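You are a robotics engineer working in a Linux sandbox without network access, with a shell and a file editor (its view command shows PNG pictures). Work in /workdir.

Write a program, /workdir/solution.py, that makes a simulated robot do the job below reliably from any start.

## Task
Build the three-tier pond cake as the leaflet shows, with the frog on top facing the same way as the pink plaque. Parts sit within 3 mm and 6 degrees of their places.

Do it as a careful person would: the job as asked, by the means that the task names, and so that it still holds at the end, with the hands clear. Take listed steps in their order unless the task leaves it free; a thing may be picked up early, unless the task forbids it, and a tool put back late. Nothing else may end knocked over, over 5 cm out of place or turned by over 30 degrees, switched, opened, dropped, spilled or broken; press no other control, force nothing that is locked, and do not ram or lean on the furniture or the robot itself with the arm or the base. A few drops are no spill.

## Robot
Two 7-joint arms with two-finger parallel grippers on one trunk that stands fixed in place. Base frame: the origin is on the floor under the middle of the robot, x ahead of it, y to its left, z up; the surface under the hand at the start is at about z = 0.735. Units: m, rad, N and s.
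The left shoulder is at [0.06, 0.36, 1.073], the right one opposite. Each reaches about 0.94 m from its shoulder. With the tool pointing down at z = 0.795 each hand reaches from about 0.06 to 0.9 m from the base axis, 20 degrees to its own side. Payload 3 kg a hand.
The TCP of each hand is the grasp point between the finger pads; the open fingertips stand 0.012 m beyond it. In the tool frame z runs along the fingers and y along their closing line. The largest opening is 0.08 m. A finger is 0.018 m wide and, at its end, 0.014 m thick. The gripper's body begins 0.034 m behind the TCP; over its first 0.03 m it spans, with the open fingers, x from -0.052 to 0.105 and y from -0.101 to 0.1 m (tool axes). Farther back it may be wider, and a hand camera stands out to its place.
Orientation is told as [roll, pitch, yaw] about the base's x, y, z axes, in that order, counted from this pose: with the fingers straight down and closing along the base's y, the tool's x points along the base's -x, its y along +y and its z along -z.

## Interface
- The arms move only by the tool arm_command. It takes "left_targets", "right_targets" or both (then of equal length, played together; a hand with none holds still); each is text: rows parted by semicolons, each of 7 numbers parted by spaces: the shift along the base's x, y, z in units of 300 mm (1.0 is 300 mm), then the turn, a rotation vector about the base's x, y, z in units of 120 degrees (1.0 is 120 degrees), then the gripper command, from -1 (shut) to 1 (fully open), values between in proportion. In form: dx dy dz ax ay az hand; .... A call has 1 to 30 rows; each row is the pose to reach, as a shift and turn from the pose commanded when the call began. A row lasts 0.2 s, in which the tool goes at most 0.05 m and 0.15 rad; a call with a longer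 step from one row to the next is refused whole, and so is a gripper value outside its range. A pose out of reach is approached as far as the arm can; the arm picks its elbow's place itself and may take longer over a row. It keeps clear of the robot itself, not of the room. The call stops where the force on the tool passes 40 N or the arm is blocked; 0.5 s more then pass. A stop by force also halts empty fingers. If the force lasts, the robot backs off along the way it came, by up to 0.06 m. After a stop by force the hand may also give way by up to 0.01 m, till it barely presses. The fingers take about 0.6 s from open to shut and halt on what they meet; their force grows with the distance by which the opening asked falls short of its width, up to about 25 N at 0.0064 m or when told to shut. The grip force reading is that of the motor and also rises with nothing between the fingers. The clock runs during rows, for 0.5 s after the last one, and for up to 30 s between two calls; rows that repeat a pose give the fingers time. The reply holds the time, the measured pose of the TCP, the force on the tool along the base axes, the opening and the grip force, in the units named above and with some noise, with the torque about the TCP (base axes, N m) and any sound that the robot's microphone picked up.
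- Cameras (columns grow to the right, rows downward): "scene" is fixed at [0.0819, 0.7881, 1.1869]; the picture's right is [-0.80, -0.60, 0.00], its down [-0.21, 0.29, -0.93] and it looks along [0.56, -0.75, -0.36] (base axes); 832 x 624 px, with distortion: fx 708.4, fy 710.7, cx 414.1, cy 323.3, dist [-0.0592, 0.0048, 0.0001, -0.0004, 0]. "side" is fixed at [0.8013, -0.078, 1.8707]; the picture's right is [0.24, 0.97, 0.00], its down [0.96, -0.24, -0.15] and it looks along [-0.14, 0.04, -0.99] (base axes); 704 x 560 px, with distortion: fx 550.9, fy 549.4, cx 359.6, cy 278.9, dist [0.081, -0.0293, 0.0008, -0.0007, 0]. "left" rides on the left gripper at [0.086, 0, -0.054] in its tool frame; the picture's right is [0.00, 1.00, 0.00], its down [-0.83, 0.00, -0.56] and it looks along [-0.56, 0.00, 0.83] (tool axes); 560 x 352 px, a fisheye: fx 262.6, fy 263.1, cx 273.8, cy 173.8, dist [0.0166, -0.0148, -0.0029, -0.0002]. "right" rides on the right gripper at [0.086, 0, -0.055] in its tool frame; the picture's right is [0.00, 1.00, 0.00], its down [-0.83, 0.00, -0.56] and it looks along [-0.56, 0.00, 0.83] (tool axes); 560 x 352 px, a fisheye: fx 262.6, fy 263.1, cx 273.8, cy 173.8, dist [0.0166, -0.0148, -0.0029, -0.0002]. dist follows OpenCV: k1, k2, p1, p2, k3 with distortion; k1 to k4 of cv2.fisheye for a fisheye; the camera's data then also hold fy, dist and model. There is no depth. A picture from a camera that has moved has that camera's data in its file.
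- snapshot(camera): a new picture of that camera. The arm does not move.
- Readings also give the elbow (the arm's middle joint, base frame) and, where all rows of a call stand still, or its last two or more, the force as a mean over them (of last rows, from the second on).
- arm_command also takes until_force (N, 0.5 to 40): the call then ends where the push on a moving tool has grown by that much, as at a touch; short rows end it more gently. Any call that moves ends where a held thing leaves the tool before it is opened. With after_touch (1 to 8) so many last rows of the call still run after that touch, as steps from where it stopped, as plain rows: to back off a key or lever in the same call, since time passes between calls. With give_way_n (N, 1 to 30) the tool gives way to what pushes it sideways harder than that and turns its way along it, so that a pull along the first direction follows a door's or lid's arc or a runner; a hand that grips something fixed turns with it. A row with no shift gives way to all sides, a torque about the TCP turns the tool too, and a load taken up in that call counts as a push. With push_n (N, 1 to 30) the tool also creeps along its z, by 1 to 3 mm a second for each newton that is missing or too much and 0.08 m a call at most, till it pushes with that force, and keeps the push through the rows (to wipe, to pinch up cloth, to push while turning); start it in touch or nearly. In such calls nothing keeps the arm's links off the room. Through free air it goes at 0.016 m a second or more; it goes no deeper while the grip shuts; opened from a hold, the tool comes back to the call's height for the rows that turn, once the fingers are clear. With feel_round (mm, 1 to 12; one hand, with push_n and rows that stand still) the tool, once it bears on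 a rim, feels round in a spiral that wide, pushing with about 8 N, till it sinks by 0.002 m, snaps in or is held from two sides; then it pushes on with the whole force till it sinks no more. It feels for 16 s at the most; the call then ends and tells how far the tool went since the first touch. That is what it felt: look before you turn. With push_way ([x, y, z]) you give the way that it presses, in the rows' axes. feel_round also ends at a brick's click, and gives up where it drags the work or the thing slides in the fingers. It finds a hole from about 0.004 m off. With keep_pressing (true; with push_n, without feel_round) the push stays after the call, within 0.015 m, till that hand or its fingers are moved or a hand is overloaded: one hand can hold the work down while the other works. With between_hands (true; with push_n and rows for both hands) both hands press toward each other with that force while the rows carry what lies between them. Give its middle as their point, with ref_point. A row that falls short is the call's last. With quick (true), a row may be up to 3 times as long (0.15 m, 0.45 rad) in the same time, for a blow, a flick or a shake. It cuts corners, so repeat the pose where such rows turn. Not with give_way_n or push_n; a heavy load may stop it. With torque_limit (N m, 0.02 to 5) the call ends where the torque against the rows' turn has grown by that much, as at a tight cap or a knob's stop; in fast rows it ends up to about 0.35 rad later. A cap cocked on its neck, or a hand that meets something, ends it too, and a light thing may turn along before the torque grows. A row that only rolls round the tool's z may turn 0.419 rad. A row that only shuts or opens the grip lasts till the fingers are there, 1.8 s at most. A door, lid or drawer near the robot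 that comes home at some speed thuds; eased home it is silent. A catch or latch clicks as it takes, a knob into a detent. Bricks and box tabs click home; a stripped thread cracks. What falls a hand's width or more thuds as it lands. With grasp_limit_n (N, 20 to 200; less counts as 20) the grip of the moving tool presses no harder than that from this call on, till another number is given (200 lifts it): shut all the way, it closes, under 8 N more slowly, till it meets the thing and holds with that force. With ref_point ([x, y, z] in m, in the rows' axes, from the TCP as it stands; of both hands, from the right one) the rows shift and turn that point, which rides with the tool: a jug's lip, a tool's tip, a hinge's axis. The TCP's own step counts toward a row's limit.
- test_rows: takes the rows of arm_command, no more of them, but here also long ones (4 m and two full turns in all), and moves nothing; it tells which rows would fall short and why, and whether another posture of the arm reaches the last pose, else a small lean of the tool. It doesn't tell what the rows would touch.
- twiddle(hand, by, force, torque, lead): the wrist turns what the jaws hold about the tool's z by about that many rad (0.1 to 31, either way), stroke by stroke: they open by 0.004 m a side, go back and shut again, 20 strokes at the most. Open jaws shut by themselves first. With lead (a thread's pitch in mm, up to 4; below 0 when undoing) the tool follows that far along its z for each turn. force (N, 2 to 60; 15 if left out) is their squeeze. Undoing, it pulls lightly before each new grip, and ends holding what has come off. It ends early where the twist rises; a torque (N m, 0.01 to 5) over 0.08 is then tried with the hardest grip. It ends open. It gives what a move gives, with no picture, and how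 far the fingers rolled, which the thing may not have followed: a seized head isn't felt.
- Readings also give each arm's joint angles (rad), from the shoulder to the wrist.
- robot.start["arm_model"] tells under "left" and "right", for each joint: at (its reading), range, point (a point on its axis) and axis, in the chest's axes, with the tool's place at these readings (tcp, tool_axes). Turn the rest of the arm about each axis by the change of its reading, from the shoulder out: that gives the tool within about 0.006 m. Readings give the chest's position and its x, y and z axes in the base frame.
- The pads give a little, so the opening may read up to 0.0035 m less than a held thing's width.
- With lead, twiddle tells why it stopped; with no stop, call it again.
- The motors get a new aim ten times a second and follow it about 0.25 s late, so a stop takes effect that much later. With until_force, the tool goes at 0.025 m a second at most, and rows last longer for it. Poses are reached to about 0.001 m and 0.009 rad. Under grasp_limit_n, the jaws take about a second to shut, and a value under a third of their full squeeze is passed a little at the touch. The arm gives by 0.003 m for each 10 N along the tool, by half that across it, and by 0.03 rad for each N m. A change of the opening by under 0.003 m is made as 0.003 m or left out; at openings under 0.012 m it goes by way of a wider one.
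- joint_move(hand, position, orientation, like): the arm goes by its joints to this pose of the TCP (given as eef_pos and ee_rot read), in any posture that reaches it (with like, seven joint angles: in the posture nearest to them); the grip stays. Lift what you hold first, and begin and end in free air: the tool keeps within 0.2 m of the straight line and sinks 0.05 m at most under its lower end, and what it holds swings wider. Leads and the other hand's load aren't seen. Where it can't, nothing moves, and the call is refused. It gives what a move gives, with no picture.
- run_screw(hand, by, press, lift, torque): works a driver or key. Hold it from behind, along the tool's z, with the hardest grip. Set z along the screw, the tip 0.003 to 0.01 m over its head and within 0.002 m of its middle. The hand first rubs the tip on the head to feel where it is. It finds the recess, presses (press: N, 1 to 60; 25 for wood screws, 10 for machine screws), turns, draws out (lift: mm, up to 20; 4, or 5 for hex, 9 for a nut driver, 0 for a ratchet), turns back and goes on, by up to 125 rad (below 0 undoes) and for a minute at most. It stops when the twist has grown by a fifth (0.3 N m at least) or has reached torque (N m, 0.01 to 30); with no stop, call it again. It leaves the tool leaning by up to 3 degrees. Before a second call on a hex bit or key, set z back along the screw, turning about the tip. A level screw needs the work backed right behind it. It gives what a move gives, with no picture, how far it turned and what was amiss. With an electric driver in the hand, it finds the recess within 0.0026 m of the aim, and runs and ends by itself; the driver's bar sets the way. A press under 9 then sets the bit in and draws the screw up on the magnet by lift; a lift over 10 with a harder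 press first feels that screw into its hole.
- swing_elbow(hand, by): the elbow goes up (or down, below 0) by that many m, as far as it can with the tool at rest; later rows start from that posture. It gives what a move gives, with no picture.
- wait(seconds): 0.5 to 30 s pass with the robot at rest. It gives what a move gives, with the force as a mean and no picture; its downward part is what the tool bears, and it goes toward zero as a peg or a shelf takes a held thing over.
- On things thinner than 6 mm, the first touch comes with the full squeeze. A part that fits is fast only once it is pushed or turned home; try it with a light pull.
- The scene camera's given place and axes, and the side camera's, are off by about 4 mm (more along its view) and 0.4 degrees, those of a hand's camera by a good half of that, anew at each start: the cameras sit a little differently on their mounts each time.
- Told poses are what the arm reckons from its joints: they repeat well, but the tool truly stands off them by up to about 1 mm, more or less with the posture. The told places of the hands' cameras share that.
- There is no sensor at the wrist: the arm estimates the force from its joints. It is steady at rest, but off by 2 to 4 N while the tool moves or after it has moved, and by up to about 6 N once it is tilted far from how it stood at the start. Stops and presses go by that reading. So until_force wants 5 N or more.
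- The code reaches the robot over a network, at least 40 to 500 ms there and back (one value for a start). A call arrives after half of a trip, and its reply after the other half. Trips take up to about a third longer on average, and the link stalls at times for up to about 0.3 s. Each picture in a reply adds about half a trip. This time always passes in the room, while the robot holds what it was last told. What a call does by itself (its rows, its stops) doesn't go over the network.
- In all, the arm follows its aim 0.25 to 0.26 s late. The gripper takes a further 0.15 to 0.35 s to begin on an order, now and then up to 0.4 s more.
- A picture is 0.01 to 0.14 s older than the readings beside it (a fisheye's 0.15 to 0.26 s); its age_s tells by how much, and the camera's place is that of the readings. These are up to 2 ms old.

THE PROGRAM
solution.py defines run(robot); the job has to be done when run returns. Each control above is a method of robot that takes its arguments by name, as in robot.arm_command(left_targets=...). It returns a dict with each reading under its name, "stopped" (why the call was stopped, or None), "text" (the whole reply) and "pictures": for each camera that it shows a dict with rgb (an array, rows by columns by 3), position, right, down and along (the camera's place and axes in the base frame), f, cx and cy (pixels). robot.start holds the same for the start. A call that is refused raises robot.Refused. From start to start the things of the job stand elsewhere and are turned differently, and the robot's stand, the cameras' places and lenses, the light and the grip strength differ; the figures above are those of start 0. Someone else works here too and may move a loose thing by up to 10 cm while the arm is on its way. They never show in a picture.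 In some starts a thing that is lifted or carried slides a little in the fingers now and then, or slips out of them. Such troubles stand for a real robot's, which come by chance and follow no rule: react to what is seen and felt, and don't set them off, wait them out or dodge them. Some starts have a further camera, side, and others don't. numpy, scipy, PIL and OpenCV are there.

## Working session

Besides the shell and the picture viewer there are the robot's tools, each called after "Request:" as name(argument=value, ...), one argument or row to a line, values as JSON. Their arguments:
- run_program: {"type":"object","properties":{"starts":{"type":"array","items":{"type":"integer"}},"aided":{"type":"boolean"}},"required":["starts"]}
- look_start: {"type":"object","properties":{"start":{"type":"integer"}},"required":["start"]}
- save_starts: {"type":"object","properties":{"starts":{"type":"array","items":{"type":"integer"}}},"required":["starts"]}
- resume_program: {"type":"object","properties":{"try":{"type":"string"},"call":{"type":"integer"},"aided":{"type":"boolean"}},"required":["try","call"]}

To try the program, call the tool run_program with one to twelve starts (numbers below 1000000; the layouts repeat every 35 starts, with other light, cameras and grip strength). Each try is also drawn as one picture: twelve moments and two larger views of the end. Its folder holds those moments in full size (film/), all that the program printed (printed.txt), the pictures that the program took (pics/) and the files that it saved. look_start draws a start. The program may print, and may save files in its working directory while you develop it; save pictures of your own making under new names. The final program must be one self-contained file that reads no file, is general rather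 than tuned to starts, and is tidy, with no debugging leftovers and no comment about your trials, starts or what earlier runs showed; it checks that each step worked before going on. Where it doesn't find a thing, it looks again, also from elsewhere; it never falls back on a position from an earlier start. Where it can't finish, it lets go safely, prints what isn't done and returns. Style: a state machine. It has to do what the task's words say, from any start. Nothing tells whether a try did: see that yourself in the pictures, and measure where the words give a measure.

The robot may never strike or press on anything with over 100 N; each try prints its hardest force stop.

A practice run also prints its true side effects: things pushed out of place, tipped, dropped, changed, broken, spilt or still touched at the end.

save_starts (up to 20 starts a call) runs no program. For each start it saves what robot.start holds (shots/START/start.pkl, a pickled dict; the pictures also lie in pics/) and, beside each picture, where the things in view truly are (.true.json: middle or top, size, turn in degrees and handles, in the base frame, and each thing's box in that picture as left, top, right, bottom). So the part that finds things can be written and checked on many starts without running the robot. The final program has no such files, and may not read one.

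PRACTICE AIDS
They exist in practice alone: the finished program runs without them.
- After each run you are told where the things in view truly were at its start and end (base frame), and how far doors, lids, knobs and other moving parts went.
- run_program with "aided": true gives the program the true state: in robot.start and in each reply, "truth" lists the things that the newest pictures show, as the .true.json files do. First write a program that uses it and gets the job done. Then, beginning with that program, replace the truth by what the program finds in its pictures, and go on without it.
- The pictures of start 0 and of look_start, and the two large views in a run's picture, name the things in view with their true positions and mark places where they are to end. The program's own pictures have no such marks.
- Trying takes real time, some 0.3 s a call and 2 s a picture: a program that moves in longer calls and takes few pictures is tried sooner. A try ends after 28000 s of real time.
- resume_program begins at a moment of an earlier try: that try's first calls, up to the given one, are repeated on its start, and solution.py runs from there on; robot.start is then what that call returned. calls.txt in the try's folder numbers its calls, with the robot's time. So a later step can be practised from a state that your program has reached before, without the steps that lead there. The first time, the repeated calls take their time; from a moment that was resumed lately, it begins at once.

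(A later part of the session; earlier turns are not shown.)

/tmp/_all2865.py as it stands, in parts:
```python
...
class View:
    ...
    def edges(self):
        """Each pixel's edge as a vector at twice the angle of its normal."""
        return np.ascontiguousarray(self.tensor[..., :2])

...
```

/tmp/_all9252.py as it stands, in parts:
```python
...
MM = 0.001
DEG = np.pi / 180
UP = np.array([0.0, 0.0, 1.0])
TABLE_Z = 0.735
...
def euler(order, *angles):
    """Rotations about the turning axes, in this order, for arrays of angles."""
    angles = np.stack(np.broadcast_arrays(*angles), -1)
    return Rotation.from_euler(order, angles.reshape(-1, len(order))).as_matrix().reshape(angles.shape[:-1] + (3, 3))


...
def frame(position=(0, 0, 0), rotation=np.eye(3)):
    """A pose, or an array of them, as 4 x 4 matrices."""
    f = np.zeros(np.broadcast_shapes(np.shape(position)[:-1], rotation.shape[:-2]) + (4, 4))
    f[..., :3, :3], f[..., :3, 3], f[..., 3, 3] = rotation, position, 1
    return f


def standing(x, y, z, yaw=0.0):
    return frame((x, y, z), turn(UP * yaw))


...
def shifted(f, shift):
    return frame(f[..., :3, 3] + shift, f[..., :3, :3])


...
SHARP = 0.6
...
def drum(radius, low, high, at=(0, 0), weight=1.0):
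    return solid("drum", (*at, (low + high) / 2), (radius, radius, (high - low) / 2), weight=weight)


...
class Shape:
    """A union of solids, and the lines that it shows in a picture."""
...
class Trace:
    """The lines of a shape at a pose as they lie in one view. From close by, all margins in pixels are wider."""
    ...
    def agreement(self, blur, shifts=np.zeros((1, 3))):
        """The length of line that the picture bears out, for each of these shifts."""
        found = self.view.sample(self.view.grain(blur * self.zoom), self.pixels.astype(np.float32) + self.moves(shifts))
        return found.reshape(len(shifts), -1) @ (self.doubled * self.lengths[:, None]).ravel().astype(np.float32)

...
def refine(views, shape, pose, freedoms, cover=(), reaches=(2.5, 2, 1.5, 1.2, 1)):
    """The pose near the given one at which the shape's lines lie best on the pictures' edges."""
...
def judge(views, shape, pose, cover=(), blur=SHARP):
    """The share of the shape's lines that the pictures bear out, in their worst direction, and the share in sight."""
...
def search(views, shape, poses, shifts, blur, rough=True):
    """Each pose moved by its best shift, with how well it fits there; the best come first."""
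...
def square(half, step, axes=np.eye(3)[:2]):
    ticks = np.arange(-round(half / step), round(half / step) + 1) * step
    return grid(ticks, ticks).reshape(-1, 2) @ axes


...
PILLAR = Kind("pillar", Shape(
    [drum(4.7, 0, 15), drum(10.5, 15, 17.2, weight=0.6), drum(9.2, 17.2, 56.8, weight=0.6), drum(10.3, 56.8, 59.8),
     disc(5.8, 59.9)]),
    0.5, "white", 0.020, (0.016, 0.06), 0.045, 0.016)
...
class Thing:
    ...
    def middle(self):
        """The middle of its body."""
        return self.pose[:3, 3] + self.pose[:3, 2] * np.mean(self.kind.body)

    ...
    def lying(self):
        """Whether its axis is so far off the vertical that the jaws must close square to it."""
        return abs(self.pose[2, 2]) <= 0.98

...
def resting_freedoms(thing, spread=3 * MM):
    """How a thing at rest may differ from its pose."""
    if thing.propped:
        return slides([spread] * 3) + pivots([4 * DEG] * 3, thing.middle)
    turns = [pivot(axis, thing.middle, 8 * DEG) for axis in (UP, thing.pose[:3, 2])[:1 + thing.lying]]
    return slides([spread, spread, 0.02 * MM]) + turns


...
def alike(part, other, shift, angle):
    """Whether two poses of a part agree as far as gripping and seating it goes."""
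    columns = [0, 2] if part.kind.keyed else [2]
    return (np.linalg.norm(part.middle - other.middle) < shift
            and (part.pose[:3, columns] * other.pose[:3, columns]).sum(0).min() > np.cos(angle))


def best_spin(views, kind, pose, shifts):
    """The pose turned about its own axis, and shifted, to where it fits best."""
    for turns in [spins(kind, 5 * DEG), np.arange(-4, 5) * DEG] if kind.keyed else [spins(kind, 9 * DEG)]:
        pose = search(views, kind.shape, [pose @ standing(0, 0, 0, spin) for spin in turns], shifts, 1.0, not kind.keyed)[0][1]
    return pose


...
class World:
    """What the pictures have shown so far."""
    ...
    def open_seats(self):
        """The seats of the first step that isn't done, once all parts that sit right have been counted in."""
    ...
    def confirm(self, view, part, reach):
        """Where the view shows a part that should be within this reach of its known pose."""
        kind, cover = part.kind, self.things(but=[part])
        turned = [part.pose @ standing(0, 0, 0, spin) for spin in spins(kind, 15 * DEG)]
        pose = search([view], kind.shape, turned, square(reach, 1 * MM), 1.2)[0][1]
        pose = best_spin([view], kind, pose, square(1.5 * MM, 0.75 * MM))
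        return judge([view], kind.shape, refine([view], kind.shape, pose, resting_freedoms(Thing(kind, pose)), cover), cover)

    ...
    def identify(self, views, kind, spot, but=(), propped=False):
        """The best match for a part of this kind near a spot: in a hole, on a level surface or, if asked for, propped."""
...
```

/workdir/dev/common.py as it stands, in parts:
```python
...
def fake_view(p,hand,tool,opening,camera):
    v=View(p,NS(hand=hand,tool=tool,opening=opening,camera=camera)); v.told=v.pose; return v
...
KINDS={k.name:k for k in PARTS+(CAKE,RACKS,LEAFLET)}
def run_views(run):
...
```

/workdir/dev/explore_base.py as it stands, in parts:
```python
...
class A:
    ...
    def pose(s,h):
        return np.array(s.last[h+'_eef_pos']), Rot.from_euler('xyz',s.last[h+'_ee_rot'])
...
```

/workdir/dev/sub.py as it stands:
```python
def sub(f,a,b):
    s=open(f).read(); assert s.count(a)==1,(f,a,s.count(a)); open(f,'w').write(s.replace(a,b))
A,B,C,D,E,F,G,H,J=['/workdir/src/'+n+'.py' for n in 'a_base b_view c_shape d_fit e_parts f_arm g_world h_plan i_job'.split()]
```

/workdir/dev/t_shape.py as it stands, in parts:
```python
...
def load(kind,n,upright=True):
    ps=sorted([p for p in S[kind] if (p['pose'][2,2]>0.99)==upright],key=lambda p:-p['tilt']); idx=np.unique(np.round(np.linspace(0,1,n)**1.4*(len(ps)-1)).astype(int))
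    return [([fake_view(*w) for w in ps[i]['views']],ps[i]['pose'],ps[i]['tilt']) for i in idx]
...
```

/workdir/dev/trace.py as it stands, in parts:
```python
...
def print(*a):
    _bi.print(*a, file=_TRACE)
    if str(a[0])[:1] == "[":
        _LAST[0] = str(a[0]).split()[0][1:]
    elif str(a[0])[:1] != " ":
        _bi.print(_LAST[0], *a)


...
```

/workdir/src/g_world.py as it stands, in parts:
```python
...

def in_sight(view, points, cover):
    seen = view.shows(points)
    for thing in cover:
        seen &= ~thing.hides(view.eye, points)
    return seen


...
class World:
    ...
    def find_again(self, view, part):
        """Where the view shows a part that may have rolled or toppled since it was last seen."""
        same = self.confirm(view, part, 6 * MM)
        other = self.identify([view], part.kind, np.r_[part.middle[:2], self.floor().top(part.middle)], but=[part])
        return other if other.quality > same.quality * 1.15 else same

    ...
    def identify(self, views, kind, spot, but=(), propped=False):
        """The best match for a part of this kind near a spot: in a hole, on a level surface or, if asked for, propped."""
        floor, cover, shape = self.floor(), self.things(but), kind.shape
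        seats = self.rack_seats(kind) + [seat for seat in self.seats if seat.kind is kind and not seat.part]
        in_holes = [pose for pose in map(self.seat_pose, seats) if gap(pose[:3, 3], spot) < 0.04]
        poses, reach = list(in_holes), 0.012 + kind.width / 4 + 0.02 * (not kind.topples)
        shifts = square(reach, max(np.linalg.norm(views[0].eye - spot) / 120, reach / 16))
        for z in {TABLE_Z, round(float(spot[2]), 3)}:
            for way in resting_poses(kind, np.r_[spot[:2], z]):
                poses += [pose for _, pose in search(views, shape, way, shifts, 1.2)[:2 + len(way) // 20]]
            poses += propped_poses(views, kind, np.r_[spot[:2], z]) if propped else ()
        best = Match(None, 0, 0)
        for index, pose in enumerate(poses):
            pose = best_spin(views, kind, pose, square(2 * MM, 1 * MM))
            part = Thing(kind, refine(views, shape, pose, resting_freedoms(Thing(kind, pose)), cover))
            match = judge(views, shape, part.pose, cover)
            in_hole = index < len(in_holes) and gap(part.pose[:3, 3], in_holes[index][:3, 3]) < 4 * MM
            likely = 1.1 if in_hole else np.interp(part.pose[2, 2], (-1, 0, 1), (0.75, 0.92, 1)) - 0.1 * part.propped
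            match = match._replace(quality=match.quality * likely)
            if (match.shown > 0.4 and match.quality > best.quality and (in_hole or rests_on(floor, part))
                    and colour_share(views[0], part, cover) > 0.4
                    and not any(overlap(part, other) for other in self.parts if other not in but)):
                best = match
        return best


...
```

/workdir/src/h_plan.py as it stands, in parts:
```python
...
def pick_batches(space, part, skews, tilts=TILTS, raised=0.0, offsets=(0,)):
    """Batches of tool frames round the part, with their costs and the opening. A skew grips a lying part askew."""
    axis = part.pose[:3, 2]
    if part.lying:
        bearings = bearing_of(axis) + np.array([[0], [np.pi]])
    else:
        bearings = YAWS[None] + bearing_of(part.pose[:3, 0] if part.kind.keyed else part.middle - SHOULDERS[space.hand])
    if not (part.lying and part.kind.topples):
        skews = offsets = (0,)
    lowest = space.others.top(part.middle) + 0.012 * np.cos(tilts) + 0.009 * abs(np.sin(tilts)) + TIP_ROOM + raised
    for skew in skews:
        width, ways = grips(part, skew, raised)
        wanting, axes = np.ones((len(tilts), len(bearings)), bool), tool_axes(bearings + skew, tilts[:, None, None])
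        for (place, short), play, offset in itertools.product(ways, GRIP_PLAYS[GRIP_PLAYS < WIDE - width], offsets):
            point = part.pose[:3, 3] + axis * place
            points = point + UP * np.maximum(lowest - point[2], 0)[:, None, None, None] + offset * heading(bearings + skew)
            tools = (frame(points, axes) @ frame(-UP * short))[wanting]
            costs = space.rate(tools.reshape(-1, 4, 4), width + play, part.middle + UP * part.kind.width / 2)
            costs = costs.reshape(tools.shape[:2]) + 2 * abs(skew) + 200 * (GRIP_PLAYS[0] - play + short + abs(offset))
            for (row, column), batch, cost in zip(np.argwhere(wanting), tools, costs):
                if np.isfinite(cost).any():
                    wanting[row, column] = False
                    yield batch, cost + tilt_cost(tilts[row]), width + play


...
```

View /workdir/pics/tmp.png

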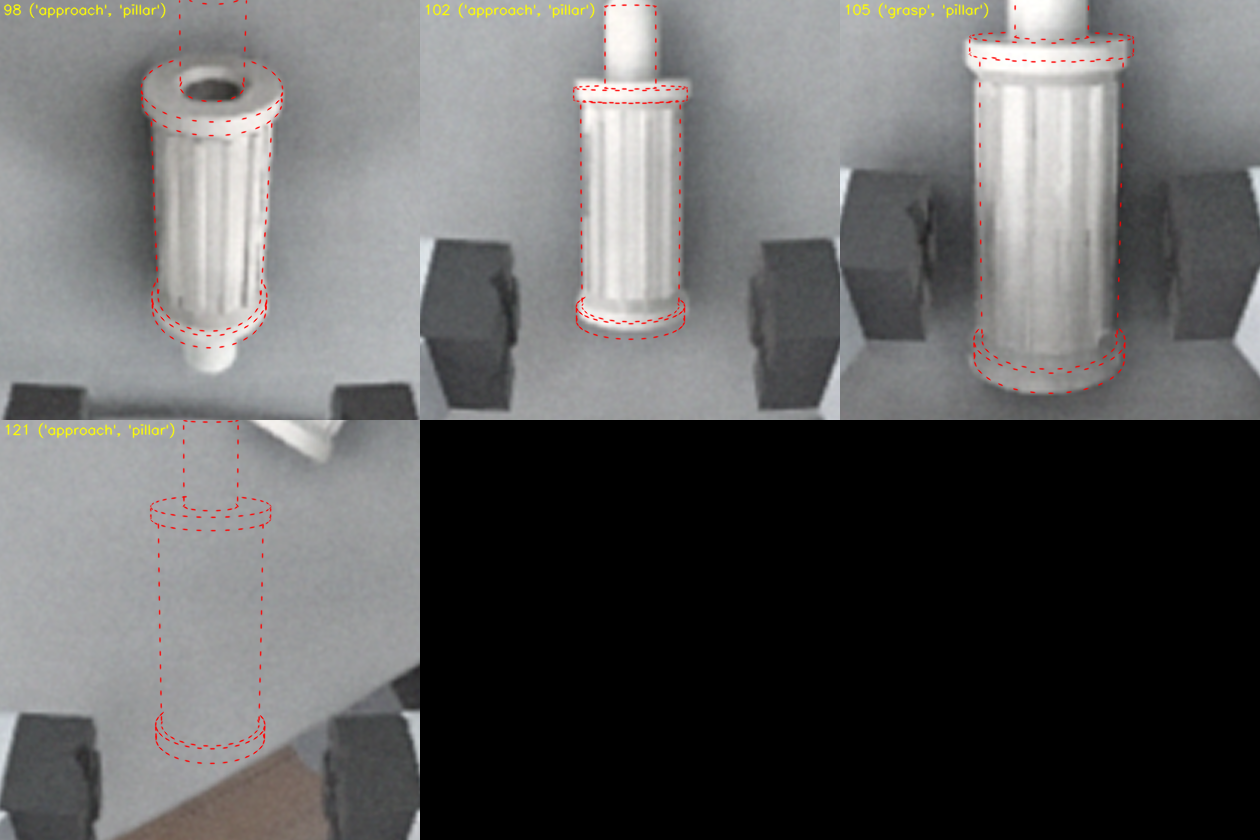

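```bash
cd /workdir; cat dev/common.py; cat src/b_view.py src/c_shape.py
```

```text
import sys, glob, json, pickle, time
sys.path.insert(0,'/workdir/dev')
from PIL import Image
def _src(names):
    return ''.join(open(f).read() for f in sorted(glob.glob('/workdir/src/*.py')) if f.split('/')[-1][0] in names)
import os
_f='/tmp/_all%d.py'%os.getpid(); open(_f,'w').write(_src('abcdefghijk'))
exec(compile(open(_f).read(),_f,'exec'))
from cam import start as load_start, truth as load_truth
def tool_of(r,h): return frame(r[h+'_eef_pos'],Rotation.from_euler('xyz',r[h+'_ee_rot']).as_matrix()@np.diag([-1.,1,-1]))
from types import SimpleNamespace as NS
def fake_view(p,hand,tool,opening,camera):
    v=View(p,NS(hand=hand,tool=tool,opening=opening,camera=camera)); v.told=v.pose; return v
def told_camera(st,h): return np.linalg.inv(tool_of(st,h))@told_pose(st['pictures'][h])
def start_views(s):
    st=load_start(s)
    return {c:fake_view(st['pictures'][c],c,tool_of(st,c),0.08,told_camera(st,c)) for c in HANDS}
def sheet(ims,out,cols,scale=1):
    h=max(i.shape[0] for i in ims);w=max(i.shape[1] for i in ims); rows=-(-len(ims)//cols)
    W=np.zeros((rows*h,cols*w,3),np.uint8)
    for k,i in enumerate(ims):
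        if i.ndim==2: i=np.dstack([i]*3)
        W[k//cols*h:k//cols*h+i.shape[0],k%cols*w:k%cols*w+i.shape[1]]=i
    if scale!=1: W=cv2.resize(W,None,fx=scale,fy=scale,interpolation=cv2.INTER_AREA if scale<1 else cv2.INTER_CUBIC)
    Image.fromarray(W).save('/workdir/pics/'+out)
def load_run(run):
    """list of (tag, view, truth, hand) for the snapshots of a recorded run, and the log"""
    d=f'/workdir/runs/{run}'; L=pickle.load(open(d+'/log.pkl','rb'))
    files=[f for f in sorted(glob.glob(d+'/pics/*.png'),key=lambda f:int(f.split('/')[-1].split('_')[0]) if f.split('/')[-1][0].isdigit() else -1) if f.split('/')[-1][0].isdigit() and not f.split('/')[-1].startswith('000')]
    out=[]; last=L[0][2]; k=0
    for i,(n,kw,r,tag) in enumerate(L):
        if 'left_eef_pos' in r: last=r
        if n=='snapshot':
            c=kw['camera']; f=files[k]; k+=1; assert f.endswith(c+'.png'),(f,c)
            p=dict(r['pictures'][c]); p['rgb']=np.array(Image.open(f).convert('RGB'))
            if c not in HANDS: continue
            v=fake_view(p,c,tool_of(last,c),last[c+'_opening'],told_camera(L[0][2],c))
            v.picture=p; v.call=i; v.file=f; v.hand=c; v.tag=tag; v.truth=r.get('truth',[])
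            out.append(v)
    return out,L
def crop(v,point,half=60,scale=4,im=None):
    u=v.project(np.array(point,float)); im=v.rgb if im is None else im
    M=np.array([[scale,0,scale*(half-u[0])],[0,scale,scale*(half-u[1])]],float)
    return cv2.warpAffine(im,M,(2*half*scale,2*half*scale),flags=cv2.INTER_CUBIC),M
def draw(v,items,point,half=56,scale=4,gamma=0.8,text=None):
    im,M=crop(v,point,half,scale); im=(255*(im/255)**gamma).astype(np.uint8)
    for it in items:
        t=Trace(v,it[0],it[1]); col=it[2] if len(it)>2 else (255,0,0)
        for u,n,l in zip(t.pixels,t.normals,t.lengths):
            if l<=0: continue
            d=np.array([n[1],-n[0]])*min(l,2)*0.35
            a,b=[tuple(int(x) for x in np.round((M[:,:2]@q+M[:,2])*16)) for q in (u-d,u+d)]
            cv2.line(im,a,b,col,1,cv2.LINE_AA,4)
    if text: cv2.putText(im,str(text),(3,14),0,0.45,(255,255,0),1,cv2.LINE_AA)
    return im
KINDS={k.name:k for k in PARTS+(CAKE,RACKS,LEAFLET)}
def run_views(run):
    V,L=load_run(run); M=None
    if 'mount' in L[V[-1].call][2].get('state',{}):
        c=L[V[-1].call][2]['state']['things'][0][1]; M=calibrate([v for v in V if v.tag[0]=='calibrate'],CAKE.shape,c)[1]
    for v in V:
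        st=v.state=L[v.call][2].get('state')
        if st:
            v.pose=v.told@M[v.hand] if M else v.tool@st['camera']
            if st['things']:
                T=[Thing(KINDS[n],p.copy()) for n,p in st['things']]; v.things=T
                v.part=T[st['part']] if st['part'] not in (None,False) else None
                if v.part and st['grip'] is not None: v.part.pose=v.tool@st['grip']
    return {v.call:v for v in V},L
def world_of(v):
    W=World(*v.things[:3]); W.parts=v.things[3:]; W.open_seats(); return W
def calls(L,a,b):
    for i in range(a,b):
        n,kw,r,tag=L[i]
        if n=='snapshot': print(i,'snap',kw['camera'],tag); continue
        if 'refused' in r: print(i,n,kw,r); continue
        h=kw.get('hand') or ('left' if 'left_targets' in kw else 'right')
        rows=kw.get(h+'_targets','').split(';')
        print(i,n[:5],tag and tag[0],h[0],len(rows),{k:v for k,v in kw.items() if k in('until_force',)},f"t{r['t']:.1f}",np.round(np.array(r[h+'_eef_pos'])*1000,1),np.round(r[h+'_ee_rot'],3),'F',np.round(r[h+'_ft_force'],1),f"o{r[h+'_opening']*1000:.1f}",r.get('stopped') or '')


# ---------------------------------------------------------------- pictures

# Hue from, hue to (degrees), least and greatest saturation.
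COLOURS = {
    "teal": (155, 200, 0.22, 1.0),
    "white": (0, 360, 0.0, 0.33),
    "yellow": (42, 66, 0.55, 1.0),
    "pink": (310, 360, 0.18, 1.0),
    "green": (75, 150, 0.25, 1.0),
    "brown": (3, 30, 0.45, 1.0),
}
SHARP = 0.6


class View:
    """A picture of an arm's camera, with that camera's pose and lens."""

    def __init__(self, picture, arm):
        self.hand, self.tool, self.opening = arm.hand, arm.tool, arm.opening
        self.pose = arm.tool @ arm.camera
        self.rgb = np.asarray(picture["rgb"], np.uint8)
        self.focal = np.array([picture["f"], picture["fy"]])
        self.centre = np.array([picture["cx"], picture["cy"]])
        self.bend = np.r_[picture["dist"][3::-1], 1]

    @property
    def eye(self):
        return self.pose[:3, 3]

    def project(self, points):
        c = (points - self.eye) @ self.pose[:3, :3]
        r = np.hypot(c[..., 0], c[..., 1]) + 1e-12
        angle = np.minimum(np.arctan2(r, c[..., 2]), 1.35)
        return c[..., :2] * (angle * np.polyval(self.bend, angle ** 2) / r)[..., None] * self.focal + self.centre

    @staticmethod
    def sample(image, pixels):
        """The image's values at these pixels (any shape of array), 0 outside it."""
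        flat = np.asarray(pixels, np.float32).reshape(-1, 2)
        padded = np.zeros((-(-len(flat) // 1024) * 1024 + 1024, 2), np.float32)
        padded[:len(flat)] = flat
        values = cv2.remap(image, padded.reshape(-1, 1024, 2), None, cv2.INTER_LINEAR)
        return values.reshape((-1,) + image.shape[2:])[:len(flat)].reshape(pixels.shape[:-1] + image.shape[2:])

    @cached_property
    def valid(self):
        """1 where the picture shows the room and not the lens's rim or the own hand."""
        height, width = self.rgb.shape[:2]
        mask = np.zeros((height, width), np.uint8)
        mask[2:-2, 2:-2] = 1
        off = (grid(np.arange(width), np.arange(height)) - self.centre) / self.focal
        mask[np.linalg.norm(off, axis=-1).T > 1.04] = 0
        for corners in hand_outline(self.opening):
            self.fill(mask, apply(self.tool, corners), 0)
        return mask.astype(np.float32)

    def fill(self, mask, points, value):
        cv2.fillConvexPoly(mask, cv2.convexHull(np.round(self.project(points)).astype(np.int32)), value)

    @property
    @lru_cache(12)
    def tensor(self):
        """The structure tensor of the picture, in units of what counts as a faint edge."""
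        image = cv2.GaussianBlur(np.sqrt(self.rgb.astype(np.float32) + 16), (0, 0), 0.6)
        gx, gy = cv2.Scharr(image, -1, 1, 0) / 32, cv2.Scharr(image, -1, 0, 1) / 32
        tensor = np.dstack([dot(gx, gx) - dot(gy, gy), 2 * dot(gx, gy), dot(gx, gx) + dot(gy, gy)])
        lit = (self.valid > 0) & (self.rgb.min(2) < 250)
        return tensor * self.valid[..., None] / (4 * np.percentile(tensor[..., 2][lit], 40) + 0.012)

    @property
    @lru_cache(12)
    def ridges(self):
        """The crest of each edge as a vector at twice the angle of its normal; all clear edges are equally strong."""
        doubled, strength = unit(self.tensor[..., :2]), np.sqrt(self.tensor[..., 2])
        across = 1.3 * heading(np.arctan2(doubled[..., 1], doubled[..., 0]) / 2)[..., :2]
        pixels = np.dstack(np.indices(strength.shape, np.float32)[::-1])
        beside = sum(cv2.remap(strength, pixels + side * across, None, cv2.INTER_LINEAR) for side in (1, -1)) / 2
        return 2 * doubled * np.clip((strength - beside) / (0.25 * strength + 0.5), 0, 1)[..., None]

    @lru_cache(24)
    def grain(self, blur):
        """The ridges, blurred by so many pixels."""
        return cv2.GaussianBlur(self.ridges, (0, 0), blur) * float(np.sqrt(blur / SHARP))

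    @cached_property
    def busy(self):
        """How strongly edges of several directions meet round each pixel."""
        spread = cv2.GaussianBlur(self.tensor / (self.tensor[..., 2:] + 3), (0, 0), 4)
        return spread[..., 2] - np.hypot(spread[..., 0], spread[..., 1])

    @cached_property
    def colours(self):
        """A mask for each colour, with the picture's commonest pale tint taken for grey."""
        image = cv2.GaussianBlur(self.rgb.astype(np.float32) / 255, (0, 0), 0.7)
        lit = (image.min(2) > 0.15) & (image.max(2) < 0.96) & (self.valid > 0)
        tints = np.log(image[lit][:, ::2] / image[lit][:, 1:2])
        counts, reds, blues = np.histogram2d(*tints.T, 40, [[-0.2, 0.3], [-0.3, 0.2]])
        red, blue = np.unravel_index(ndimage.gaussian_filter(counts, 1.5).argmax(), counts.shape)
        image /= np.exp([reds[red:red + 2].mean(), 0, blues[blue:blue + 2].mean()])
        hue, saturation, value = cv2.split(cv2.cvtColor(image, cv2.COLOR_RGB2HSV))
        return {name: (hue >= first) & (hue <= last) & (saturation >= least) & (saturation <= most) & (value > 0.06)
                for name, (first, last, least, most) in COLOURS.items()}

    def colour(self, name):
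        return self.colours[name] * self.valid

    def shows(self, points):
        return self.sample(self.valid, self.project(points)) > 0.9


def hand_outline(opening):
    """Point sets, in the tool's frame, whose hulls cover the hand in its own camera's picture."""
    half = opening / 2 / MM
    sets = [grid([-22, 23], [y, y + 26], [-34, -50]) for y in range(-104, 104, 26)]
    for side in (1, -1):
        y = side * half
        pad = grid([-10, 11], [y - side, y + side * 16], [13.5, -6]).reshape(-1, 3)
        root = grid([-13, 13], [y + side * 10, y + side * 28], [-20, -40]).reshape(-1, 3)
        sets += [pad, np.r_[grid([-10, 11], [y + side * 8, y + side * 17], [-4]).reshape(-1, 3), root]]
    return [s.reshape(-1, 3) * MM for s in sets]


# ---------------------------------------------------------------- shapes

# A solid is the unit ball, cylinder or cube under a linear map. Its sizes are given in millimetres.
Solid = namedtuple("Solid", "form map weight")
ROUND = {"egg": (1, 1, 1), "drum": (1, 1, 0), "disc": (1, 1, 0), "block": (0, 0, 0)}
Outline = namedtuple("Outline", "points tangents weights")


def solid(form, middle, half, axes=np.eye(3), weight=1.0):
    return Solid(form, frame(np.multiply(middle, MM), axes * np.multiply(half, MM)), weight)


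def drum(radius, low, high, at=(0, 0), weight=1.0):
    return solid("drum", (*at, (low + high) / 2), (radius, radius, (high - low) / 2), weight=weight)


def block(x, y, z, weight=1.0):
    """A block from its ranges along the axes."""
    return solid("block", np.mean([x, y, z], 1), np.ptp([x, y, z], axis=1) / 2, weight=weight)


def disc(radius, height, at=(0, 0), weight=1.0):
    """A round mark on a level face."""
    return solid("disc", (*at, height), (radius, radius, 0.01), weight=weight)


def ring_of(count, radius, first=0.0):
    return radius * heading(first + np.arange(count) * 2 * np.pi / count)[:, :2]


def circle(count):
    angles = np.arange(count) * 2 * np.pi / count
    return heading(angles), heading(angles + np.pi / 2) * 2 * np.pi / count


def stroke(middle, direction, count):
    steps = (np.arange(count) + 0.5) * 2 / count - 1
    return middle + steps[:, None] * direction, np.tile(direction * 2 / count, (count, 1))


class Shape:
    """A union of solids, and the lines that it shows in a picture."""

    def __init__(self, solids):
        self.solids = solids
        self.maps = np.array([s.map for s in solids])
        self.half = np.linalg.norm(self.maps[:, :3, :3], axis=1)
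        self.unmaps = np.linalg.inv(self.maps)
        self.round = np.array([ROUND[s.form] for s in solids])[:, None]
        self.core = np.array([1 - 0.2 * MM / half if s.form != "disc" else np.full(3, 1e-3)
                              for s, half in zip(solids, self.half)])[:, None]
        self.rough_outlines = {}

    def hides(self, eye, points):
        """Which of the points lie behind the shape or in it, seen from the eye."""
        start = apply(self.unmaps, eye[None]) / self.core
        way = apply(self.unmaps, points) / self.core - start + 1e-9
        a, b, c = (dot(u * self.round, v) for u, v in ((way, way), (start, way), (start, start)))
        a = a + 1e-9
        square = b * b - a * (c - 1)
        root = np.sqrt(np.maximum(square, 0))
        enter = np.maximum((-b - root) / a, ((-np.sign(way) - start) / way).max(-1))
        leave = np.minimum((-b + root) / a, ((np.sign(way) - start) / way).min(-1))
        return ((square > 0) & (enter < np.minimum(leave, 1)) & (leave > 0)).any(0)

    @staticmethod
    def _lines(form, half, eye):
        """Points and tangents on the lines of a unit solid."""
        def count(size):
            return int(np.clip(size / (2.5 * MM), 2, 14 + size / (12 * MM)))

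        points, tangents = circle(3 * count(half[0] + half[1]) + 4)
        if form == "egg":
            basis = np.linalg.svd(eye[None])[2][1:] * np.sqrt(max(1 - 1 / (eye @ eye), 0))
            return [(eye / (eye @ eye) + points[:, :2] @ basis, tangents[:, :2] @ basis)]
        if form == "disc":
            return [(points, tangents)]
        if form == "block":
            axes = np.eye(3)
            return [stroke(u * axes[k - 1] + v * axes[k - 2], axes[k], count(2 * half[k]))
                    for k in range(3) for u in (-1, 1) for v in (-1, 1)]
        toward, spread = np.arctan2(eye[1], eye[0]), np.arccos(1 / max(np.hypot(eye[0], eye[1]), 1))
        return ([(points + end * UP, tangents) for end in (-1, 1)]
                + [stroke(heading(toward + side * spread), UP, count(2 * half[2])) for side in (-1, 1) if spread])

    def outline(self, eye):
        """The lines that an eye at this place in the shape's frame sees."""
        parts = [(apply(s.map, points), tangents @ s.map[:3, :3].T, np.full(len(points), s.weight))
                 for s, half, there in zip(self.solids, self.half, apply(self.unmaps, eye[None])[:, 0]) if s.weight
                 for points, tangents in self._lines(s.form, half, there)]
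        points, tangents, weights = (np.concatenate(column) for column in zip(*parts))
        seen = ~self.hides(eye, points)
        return Outline(points[seen], tangents[seen], weights[seen])

    def rough_outline(self, eye):
        """The outline for an eye in about that direction."""
        key = tuple(np.round(unit(eye) * 5).astype(int))
        if key not in self.rough_outlines:
            self.rough_outlines[key] = self.outline(unit(np.array(key, float)) * 0.25)
        return self.rough_outlines[key]

    def surface(self, spacing):
        """Points that cover the surface."""
        points = []
        for s, half in zip(self.solids, self.half):
            ticks = [np.linspace(-1, 1, int(2 * size / spacing) + 2 + is_round)
                     for size, is_round in zip(half, ROUND[s.form])]
            faces = [grid(*ticks[:k], [-1.0, 1.0], *ticks[k + 1:]).reshape(-1, 3) for k in range(3)]
            cube, is_round = np.unique(np.concatenate(faces), axis=0), np.array(ROUND[s.form], bool)
            if is_round.any():
                cube[:, is_round] = unit(cube[:, is_round]) * abs(cube[:, is_round]).max(1, keepdims=True)
            points.append(apply(s.map, cube))
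        return np.concatenate(points)

    @cached_property
    def skin(self):
        return self.surface(2 * MM)

    @cached_property
    def hull(self):
        """Fewer points on the surface."""
        points = self.surface(6 * MM)
        return points[np.unique(np.round(points / (5 * MM)), axis=0, return_index=True)[1]]

    @cached_property
    def ball(self):
        """The middle and the radius of a ball round the shape."""
        middle = (self.hull.min(0) + self.hull.max(0)) / 2
        return middle, np.linalg.norm(self.hull - middle, axis=1).max() + 3 * MM
```

```bash
cd /workdir; export OPENBLAS_NUM_THREADS=1; nproc; cat > dev/t_end.py <<'E'
from common import *
from multiprocessing import Pool
def rev(pose):
    return pose@frame((0,0,0.0748),euler('X',np.pi))
def one(run):
    try:
        if not re.search(r'pillar .*ax \[[^]]*, -?0\.0\]',open(f'/workdir/runs/{run}/trace.txt').read()): return []
        V,L=run_views(run)
    except Exception as e: return []
    out=[]; calls=sorted(V)
    for c in calls:
        v=V[c]
        if v.tag[0]!='grasp' or not v.part or v.part.kind is not PILLAR or abs(v.part.pose[2,2])>0.1: continue
        for b in [x for x in calls if x<=c][-25:]:
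            u=V[b]
            if not hasattr(u,'things'): continue
            d=np.linalg.norm(u.eye-v.part.middle)
            if d>0.36: continue
            cover=[t for t in v.things if t is not v.part]
            if judge([u],PILLAR.shape,v.part.pose,cover).shown<0.6: continue
            out.append((run,b,c,u.picture,u.hand,u.tool,u.opening,u.pose,v.part.pose,[(t.kind.name,t.pose) for t in cover]))
    return out
import re
runs=[r for r in sorted(os.listdir('/workdir/runs')) if r[:3]>='012']
with Pool(4) as p: R=sum(p.map(one,runs),[])
pickle.dump(R,open('/tmp/lying.pkl','wb')); print(len(R),len({(r[0],r[2]) for r in R}))
E
time python dev/t_end.py
```

```text
2
183 24
real	0m27.434s
user	0m48.888s
sys	0m1.781s
```

```bash
cd /workdir; export OPENBLAS_NUM_THREADS=1; cat > dev/t_end2.py <<'E'
from common import *
R=pickle.load(open('/tmp/lying.pkl','rb'))
def rev(pose): return pose@frame((0,0,0.0748),euler('X',np.pi))
PIN=Shape([drum(4.7,0,15),drum(10.5,15,17.2,weight=0),drum(9.2,17.2,56.8,weight=0),drum(10.3,56.8,59.8,weight=0)])
def mean(v,shape,pose,cover):
    t=Trace(v,shape,pose,cover); return t.agreement(SHARP)[0]/(t.lengths.sum()+1e-6)
rows=[]
for run,b,c,pic,hand,tool,op,pose,P,cover in R:
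    v=fake_view(pic,hand,tool,op,np.linalg.inv(tool)@pose); cover=[Thing(KINDS[n],p) for n,p in cover]
    res=[]
    for p in (P,rev(P)):
        p=search([v],PILLAR.shape,[p],square(5*MM,1*MM),1.2,rough=False)[0][1]
        p=refine([v],PILLAR.shape,p,resting_freedoms(Thing(PILLAR,p)),cover)
        res.append((judge([v],PILLAR.shape,p,cover).quality,mean(v,PILLAR.shape,p,cover),mean(v,PIN,p,cover),p))
    if max(res[0][0],res[1][0])<0.35: continue
    rows.append((run,b,c,v,res))
    print(run,b,c,f'{np.linalg.norm(v.eye-P[:3,3])*1000:.0f}',*[' '.join(f'{x:5.2f}' for x in r[:3])+'  |' for r in res], '*'*(res[1][0]>res[0][0]*0.9), '#'*(res[1][1]>res[0][1]*0.95), '@'*(res[1][2]>res[0][2]*0.8))
E
python dev/t_end2.py
```

```text
Traceback (most recent call last):
  File "/workdir/dev/t_end2.py", line 17, in <module>
    print(run,b,c,f'{np.linalg.norm(v.eye-P[:3,3])*1000:.0f}',*[' '.join(f'{x:5.2f}' for x in r[:3])+'  |' for r in res], '*'*(res[1][0]>res[0][0]*0.9), '#'*(res[1][1]>res[0][1]*0.95), '@'*(res[1][2]>res[0][2]*0.8))
                                                                                                                          ~~~^^~~~~~~~~~~~~~~~~~~~~~~~~
TypeError: can't multiply sequence by non-int of type 'numpy.bool'
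```

```bash
cd /workdir; export OPENBLAS_NUM_THREADS=1; sed -i "s/'\*'\*(/'*'*int(/; s/'#'\*(/'#'*int(/; s/'@'\*(/'@'*int(/" dev/t_end2.py; python dev/t_end2.py
```

```text
017_start26 51 94 303  0.43  0.70  0.83  |  0.22  0.42 -0.04  |   
017_start26 76 94 141  0.68  0.98  0.79  |  0.76  0.96  0.00  | * # 
017_start26 79 94 260  0.51  0.68  0.61  |  0.31  0.49 -0.28  |   
017_start26 82 94 133  0.92  0.97  0.96  |  0.57  0.61 -0.03  |   
017_start26 91 94 125  0.82  0.95  0.82  |  0.65  0.73 -0.03  |   
017_start26 94 94 86  0.83  0.90  0.96  |  0.66  0.70 -1.17  |   
017_start26 104 108 132  0.71  1.00  0.86  |  0.66  0.78 -0.10  | *  
017_start26 108 108 87  0.73  1.01  0.85  |  0.74  0.87 -0.01  | *  
017_start26 141 146 132  0.64  0.88  0.70  |  0.67  0.72 -0.23  | *  
017_start26 144 146 132  0.55  0.81  0.57  |  0.59  0.67 -0.25  | *  
017_start26 146 146 86  0.76  0.91  0.71  |  0.78  0.79 -0.24  | *  
017_start26 193 204 112  0.57  0.71  0.75  |  0.53  0.66  0.00  | *  
017_start26 196 204 185  0.87  1.01  1.36  |  0.56  0.68 -0.00  |   
017_start26 199 204 244  0.68  0.88  1.27  |  0.42  0.58  0.06  |   
017_start26 202 204 157  0.99  1.06  1.36  |  0.70  0.76  0.13  |   
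017_start26 204 204 128  1.00  1.05  0.55  |  0.60  0.64  0.20  |   
017_start26 214 219 134  0.76  0.89  0.73  |  0.56  0.66 -0.06  |   
017_start26 217 219 116  0.88  0.98  0.91  |  0.64  0.74 -0.13  |   
017_start26 214 232 134  0.77  0.89  0.72  |  0.55  0.66 -0.06  |   
017_start26 217 232 116  0.88  0.98  0.91  |  0.65  0.75 -0.13  |   
017_start26 228 232 122  0.77  0.89  0.77  |  0.61  0.65 -0.05  |   
017_start26 232 232 80  0.71  0.89  0.77  |  0.67  0.77 -0.01  | *  
017_start26 242 270 133  0.95  1.02  1.04  |  0.56  0.65 -0.06  |   
017_start26 267 270 159  0.84  0.98  0.00  |  0.73  0.77  0.42  |   @
017_start26 270 270 150  0.59  0.64  0.00  |  0.51  0.62  0.77  |  # @
017_start26 458 468 170  0.69  0.76 -0.07  |  0.75  0.98  1.32  | * # @
017_start26 462 468 268  0.69  0.70 -0.10  |  0.56  0.85  1.01  |  # @
017_start26 465 468 158  0.64  0.72 -0.24  |  0.96  1.05  1.07  | * # @
017_start26 468 468 115  0.61  0.67 -0.27  |  1.04  1.14  1.17  | * # @
017_start27 24 93 337  0.46  0.62  0.60  |  0.46  0.56  0.22  | *  
017_start27 42 93 293  0.45  0.80  0.79  |  0.38  0.59 -0.00  |   
017_start27 52 93 321  0.41  0.75  0.91  |  0.39  0.56 -0.05  | *  
017_start27 76 93 190  0.59  0.85  0.85  |  0.49  0.63 -0.17  |   
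017_start27 79 93 345  0.42  0.61  1.00  |  0.23  0.41  0.07  |   
017_start27 82 93 133  0.52  0.80  0.66  |  0.64  0.75 -0.01  | *  
017_start27 90 93 147  0.92  0.96  0.94  |  0.77  0.83 -0.09  |   
017_start27 93 93 103  0.65  0.77  1.10  |  0.56  0.76 -0.35  |  # 
017_start33 51 109 309  0.58  0.78  0.92  |  0.34  0.47 -0.24  |   
017_start33 106 109 118  0.79  0.86  0.78  |  0.58  0.69 -0.12  |   
017_start33 109 109 84  0.74  0.81  0.78  |  0.71  0.72  1.01  | *  @
017_start33 120 123 136  0.83  0.94  0.77  |  0.63  0.70 -0.16  |   
017_start33 123 123 90  0.58  0.84  0.85  |  0.67  0.78 -0.04  | *  
017_start33 165 170 138  0.74  0.90  0.75  |  0.61  0.71 -0.01  |   
017_start33 168 170 135  0.79  0.97  0.84  |  0.66  0.75 -0.06  |   
017_start33 170 170 90  0.56  0.82  0.89  |  0.61  0.71 -0.05  | *  
017_start33 236 241 149  0.88  1.01  1.04  |  0.75  0.77 -0.08  |   
017_start33 239 241 150  0.82  1.04  1.12  |  0.87  0.89 -0.05  | *  
017_start33 241 241 106  0.58  0.90  1.09  |  0.87  0.96 -0.45  | * # 
017_start5 51 86 318  0.62  0.79  0.89  |  0.36  0.47 -0.21  |   
017_start5 70 86 141  0.79  0.97  1.04  |  0.59  0.66 -0.18  |   
017_start5 84 86 148  0.86  0.97  1.01  |  0.76  0.85 -0.09  |   
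017_start5 86 86 104  0.79  1.00  1.01  |  0.94  1.03 -0.27  | * # 
018_start26 51 99 303  0.51  0.77  0.78  |  0.25  0.45 -0.10  |   
018_start26 76 99 141  0.71  1.00  0.77  |  0.79  0.98  0.00  | * # 
018_start26 79 99 260  0.53  0.73  0.67  |  0.33  0.49 -0.23  |   
018_start26 83 99 156  0.81  0.95  0.81  |  0.39  0.59  0.16  |   
018_start26 96 99 126  0.87  0.94  0.88  |  0.65  0.71 -0.27  |   
018_start26 99 99 86  0.85  0.93  1.01  |  0.66  0.72 -0.52  |   
018_start26 109 112 132  0.90  1.00  0.91  |  0.59  0.68  0.01  |   
018_start26 112 112 87  0.64  0.86  0.91  |  0.62  0.71 -0.07  | *  
020_start32 154 199 237  0.70  1.06  0.90  |  0.90  1.12  0.00  | * # 
020_start32 157 199 191  0.70  0.92  0.99  |  0.52  0.64 -0.17  |   
020_start32 191 199 323  0.60  0.91  1.10  |  0.59  0.66 -0.23  | *  
020_start32 196 199 144  0.66  0.95  0.88  |  0.81  0.85 -0.22  | *  
020_start32 199 199 100  0.50  0.78  1.01  |  0.72  0.77 -0.01  | * # 
022_start61 51 88 309  0.54  0.77  0.77  |  0.28  0.44 -0.03  |   
022_start61 72 88 164  0.74  0.98  0.80  |  0.79  0.97  0.00  | * # 
022_start61 76 88 200  0.88  0.99  1.20  |  0.52  0.64  0.07  |   
022_start61 85 88 132  0.82  0.96  0.85  |  0.65  0.71 -0.18  |   
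022_start61 88 88 93  0.83  0.90  0.99  |  0.62  0.64 -0.16  |   
022_start61 98 103 138  0.93  0.99  1.09  |  0.53  0.60 -0.02  |   
022_start61 100 103 138  0.94  0.99  1.02  |  0.63  0.66 -0.00  |   
022_start61 103 103 93  0.80  0.94  1.00  |  0.75  0.76  0.10  | *  
022_start88 52 82 289  0.83  0.97  1.11  |  0.73  0.80 -0.03  |   
022_start88 78 82 155  0.60  0.74  0.57  |  0.48  0.57  0.10  |   
022_start88 82 82 133  0.81  0.85  0.12  |  0.51  0.55  0.12  |   @
022_start88 94 105 147  0.67  0.89  0.98  |  0.81  0.86 -0.09  | * # 
022_start88 98 105 155  0.82  0.97  0.79  |  0.58  0.67  0.10  |   
022_start88 102 105 146  0.80  0.92  0.92  |  0.68  0.78 -0.11  |   
022_start88 105 105 101  0.52  0.79  0.98  |  0.74  0.78 -0.00  | * # 
022_start88 121 182 138  0.51  0.66  0.19  |  1.02  1.12  1.10  | * # @
022_start88 126 182 232  0.35  0.54  0.14  |  0.57  0.79  1.11  | * # @
022_start88 129 182 143  0.59  0.66 -0.34  |  0.96  1.10  1.30  | * # @
022_start88 152 182 176  0.58  0.66 -0.18  |  0.91  1.01  0.96  | * # @
022_start88 174 182 173  0.59  0.68 -0.09  |  0.89  1.00  0.94  | * # @
022_start88 179 182 157  0.52  0.65 -0.05  |  0.71  0.91  0.91  | * # @
022_start88 182 182 121  0.57  0.70  0.01  |  0.60  0.88  1.03  | * # @
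022_start88 192 198 161  1.00  1.03  1.05  |  0.56  0.58  0.25  |   
022_start88 195 198 127  0.81  0.90  0.84  |  0.61  0.66 -0.12  |   
022_start88 198 198 85  0.76  0.87  0.92  |  0.63  0.72 -0.07  |   
022_start88 209 214 147  0.92  1.04  1.05  |  0.81  0.83 -0.12  |   
022_start88 212 214 146  0.84  1.00  1.10  |  0.76  0.80 -0.18  | *  
022_start88 214 214 101  0.62  0.88  0.99  |  0.71  0.79 -0.04  | *  
```

```bash
cd /workdir; export OPENBLAS_NUM_THREADS=1; cat > dev/t_end3.py <<'E'
from common import *
R=pickle.load(open('/tmp/lying.pkl','rb'))
def rev(pose): return pose@frame((0,0,0.0748),euler('X',np.pi))
WRONG={('017_start26',468),('022_start88',182),('017_start26',270)}
def shape(w): return Shape([PILLAR.shape.solids[0]._replace(weight=w)]+PILLAR.shape.solids[1:])
cases=[]
for run,b,c,pic,hand,tool,op,pose,P,cover in R:
    v=fake_view(pic,hand,tool,op,np.linalg.inv(tool)@pose); cover=[Thing(KINDS[n],p) for n,p in cover]
    if (run,c) in WRONG: P=rev(P)
    p=search([v],PILLAR.shape,[P],square(5*MM,1*MM),1.2,rough=False)[0][1]
    p=refine([v],PILLAR.shape,p,resting_freedoms(Thing(PILLAR,p)),cover)
    if judge([v],PILLAR.shape,p,cover).quality>0.4 and b!=c: cases.append((run,b,v,p,cover))
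for w in map(float,sys.argv[1:]):
    PILLAR.shape=shape(w); out=[]; t=time.time()
    for run,b,v,p,cover in cases:
        W=World(*cover[:3]); W.parts=cover[3:]; W.open_seats()
        T=Thing(PILLAR,p); spot=np.r_[T.middle[:2]+(0.004,-0.003),TABLE_Z if T.middle[2]<0.76 else T.middle[2]-0.01]
        m=W.identify([v],PILLAR,spot)
        ok=m.pose is not None and alike(Thing(PILLAR,m.pose),T,4*MM,6*DEG)
        q=judge([v],PILLAR.shape,p,cover).quality
        out.append((ok,m.quality,q))
        if not ok: print('   ',run,b,f'{m.quality:.2f} true {q:.2f}', None if m.pose is None else (np.round((Thing(PILLAR,m.pose).middle-T.middle)*1000),round(float(m.pose[:3,2]@p[:3,2]),2)))
    o=np.array(out,float); print(w,'right',int(o[:,0].sum()),'of',len(o),'q',np.percentile(o[o[:,0]>0,1],[5,25,50]).round(2),time.time()-t)
E
python dev/t_end3.py 1 2 3
```

```text
    017_start26 76 0.70 true 0.68 (array([-0., -2.,  0.]), -1.0)
    017_start26 91 0.61 true 0.82 (array([-0., -1.,  0.]), -1.0)
    017_start26 141 0.62 true 0.64 (array([-0.,  1., -0.]), -1.0)
    017_start26 242 0.86 true 0.56 (array([ 1.,  0., -0.]), -1.0)
    017_start26 267 0.75 true 0.73 (array([ 2., -0.,  0.]), -1.0)
    017_start26 462 0.62 true 0.56 (array([-1., -1.,  0.]), -1.0)
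    017_start26 465 0.41 true 0.96 (array([ 2., -3.,  0.]), 0.99)
    017_start27 24 0.43 true 0.46 (array([1., 0., 0.]), -1.0)
    017_start27 90 0.58 true 0.92 (array([ 2.,  1., -0.]), -1.0)
    017_start33 239 0.80 true 0.82 (array([ 0., -1.,  0.]), -1.0)
    018_start26 76 0.69 true 0.71 (array([-0., -2.,  0.]), -1.0)
    020_start32 154 0.83 true 0.70 (array([ 2., -0.,  0.]), -1.0)
    020_start32 196 0.37 true 0.66 (array([-0., -3.,  0.]), 0.99)
    022_start61 72 0.70 true 0.74 (array([-0., -2.,  0.]), -1.0)
    022_start88 78 0.28 true 0.60 (array([1., 2., 0.]), -0.99)
    022_start88 94 0.74 true 0.67 (array([ 1., -1.,  0.]), -1.0)
    022_start88 121 0.62 true 1.02 (array([ 2., -4., -0.]), -1.0)
    022_start88 129 0.55 true 0.96 (array([ 2., -4., -0.]), -1.0)
1.0 right 52 of 70 q [0.41 0.53 0.71] 12.483881950378418
    017_start26 76 0.70 true 0.60 (array([-0., -2.,  0.]), -1.0)
    017_start26 91 0.58 true 0.73 (array([-0., -1.,  0.]), -1.0)
    017_start26 141 0.54 true 0.55 (array([-0.,  1., -0.]), -1.0)
    017_start26 144 0.45 true 0.44 (array([ 1., -2., -0.]), -1.0)
    017_start26 242 0.81 true 0.54 (array([ 1.,  0., -0.]), -1.0)
    017_start26 267 0.75 true 0.62 (array([ 2., -0.,  0.]), -1.0)
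    017_start26 465 0.50 true 0.98 (array([ 2., -3.,  0.]), 0.99)
    017_start27 82 0.47 true 0.47 (array([-1., -1., -0.]), -1.0)
    018_start26 76 0.69 true 0.63 (array([-0., -2.,  0.]), -1.0)
    020_start32 154 0.83 true 0.64 (array([ 2., -0.,  0.]), -1.0)
    020_start32 196 0.39 true 0.64 (array([-0., -3.,  0.]), 0.99)
    022_start61 72 0.70 true 0.65 (array([-0., -2.,  0.]), -1.0)
    022_start61 85 0.55 true 0.72 (array([-0., -1., -0.]), -1.0)
    022_start88 78 0.25 true 0.60 (array([-1., -2.,  0.]), 0.99)
    022_start88 94 0.69 true 0.69 (array([ 1., -1.,  0.]), -1.0)
2.0 right 55 of 70 q [0.42 0.51 0.63] 10.698284387588501
    017_start26 91 0.55 true 0.67 (array([-0., -1.,  0.]), -1.0)
    017_start26 144 0.42 true 0.38 (array([ 1., -2., -0.]), -1.0)
    017_start26 242 0.78 true 0.51 (array([1., 0., 0.]), -1.0)
    017_start26 267 0.75 true 0.53 (array([ 2., -0.,  0.]), -1.0)
    017_start26 465 0.55 true 0.99 (array([ 2., -3.,  0.]), 0.99)
    017_start27 82 0.45 true 0.43 (array([-1., -1., -0.]), -1.0)
    018_start26 76 0.69 true 0.56 (array([-0., -2.,  0.]), -1.0)
    020_start32 154 0.52 true 0.60 (array([1., 3., 0.]), 0.99)
    020_start32 196 0.43 true 0.63 (array([1., 4., 0.]), 0.99)
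    022_start61 72 0.70 true 0.57 (array([-0., -2.,  0.]), -1.0)
    022_start61 85 0.48 true 0.65 (array([-0., -1., -0.]), -1.0)
    022_start88 78 0.24 true 0.60 (array([-1., -2.,  0.]), 0.99)
3.0 right 58 of 70 q [0.41 0.51 0.62] 10.568366765975952
```

```bash
cd /workdir; export OPENBLAS_NUM_THREADS=1; rm -rf /tmp/src_ctx_b; cp -r src /tmp/src_ctx_b; PYTHONPATH=dev python - <<'E'
from sub import *
sub(G,'''def in_sight(view, points, cover):''','''def best_bearing(views, part, shifts):
    """A lying part's pose, swung and shifted to where it explains most edges. Only its pin tells a pillar's ends apart."""
    ends = [part.pose, part.pose @ frame(UP * sum(part.kind.body), euler("X", np.pi))][:1 + (part.kind is PILLAR)]
    poses = [standing(*part.middle, swing * DEG) @ frame(-part.middle) @ end for end in ends for swing in (0, -3, 3, -6, 6)]
    totals = np.array([sum(Trace(view, part.kind.shape, pose).agreement(1.0, shifts) for view in views) for pose in poses])
    pose, shift = np.unravel_index(totals.argmax(), totals.shape)
    return shifted(poses[pose], shifts[shift])


def in_sight(view, points, cover):''')
sub(G,'''            pose = best_spin(views, kind, pose, square(2 * MM, 1 * MM))
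            part =''','''            if kind.topples and Thing(kind, pose).lying:
                pose = best_bearing(views, Thing(kind, pose), square(4 * MM, 1 * MM))
            pose = best_spin(views, kind, pose, square(2 * MM, 1 * MM))
            part =''')
sub(G,'''        same = self.confirm(view, part, 6 * MM)
''','''        if part.lying:
            part.pose = best_bearing([view], part, square(4 * MM, 1 * MM))
        same = self.confirm(view, part, 6 * MM)
''')
E
sed -i "s/,('017_start26',270)}/}/" dev/t_end3.py; python dev/t_end3.py 1 1.5 2
```

```text
    017_start27 90 0.71 true 0.92 (array([ 4.,  2., -0.]), -1.0)
    017_start33 239 0.81 true 0.82 (array([ 0., -1., -0.]), -1.0)
    020_start32 196 0.75 true 0.66 (array([ 1., -0.,  0.]), -1.0)
    022_start61 72 0.73 true 0.74 (array([-0., -2., -0.]), -1.0)
    022_start88 94 0.75 true 0.67 (array([ 1., -1.,  0.]), -1.0)
1.0 right 65 of 70 q [0.42 0.57 0.72] 15.61033296585083
    017_start27 90 0.62 true 0.91 (array([ 4.,  2., -0.]), -1.0)
1.5 right 69 of 70 q [0.42 0.58 0.67] 13.843228578567505
    017_start26 267 0.56 true 0.84 (array([-2.,  0.,  0.]), -1.0)
2.0 right 69 of 70 q [0.43 0.57 0.65] 14.235568761825562
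```

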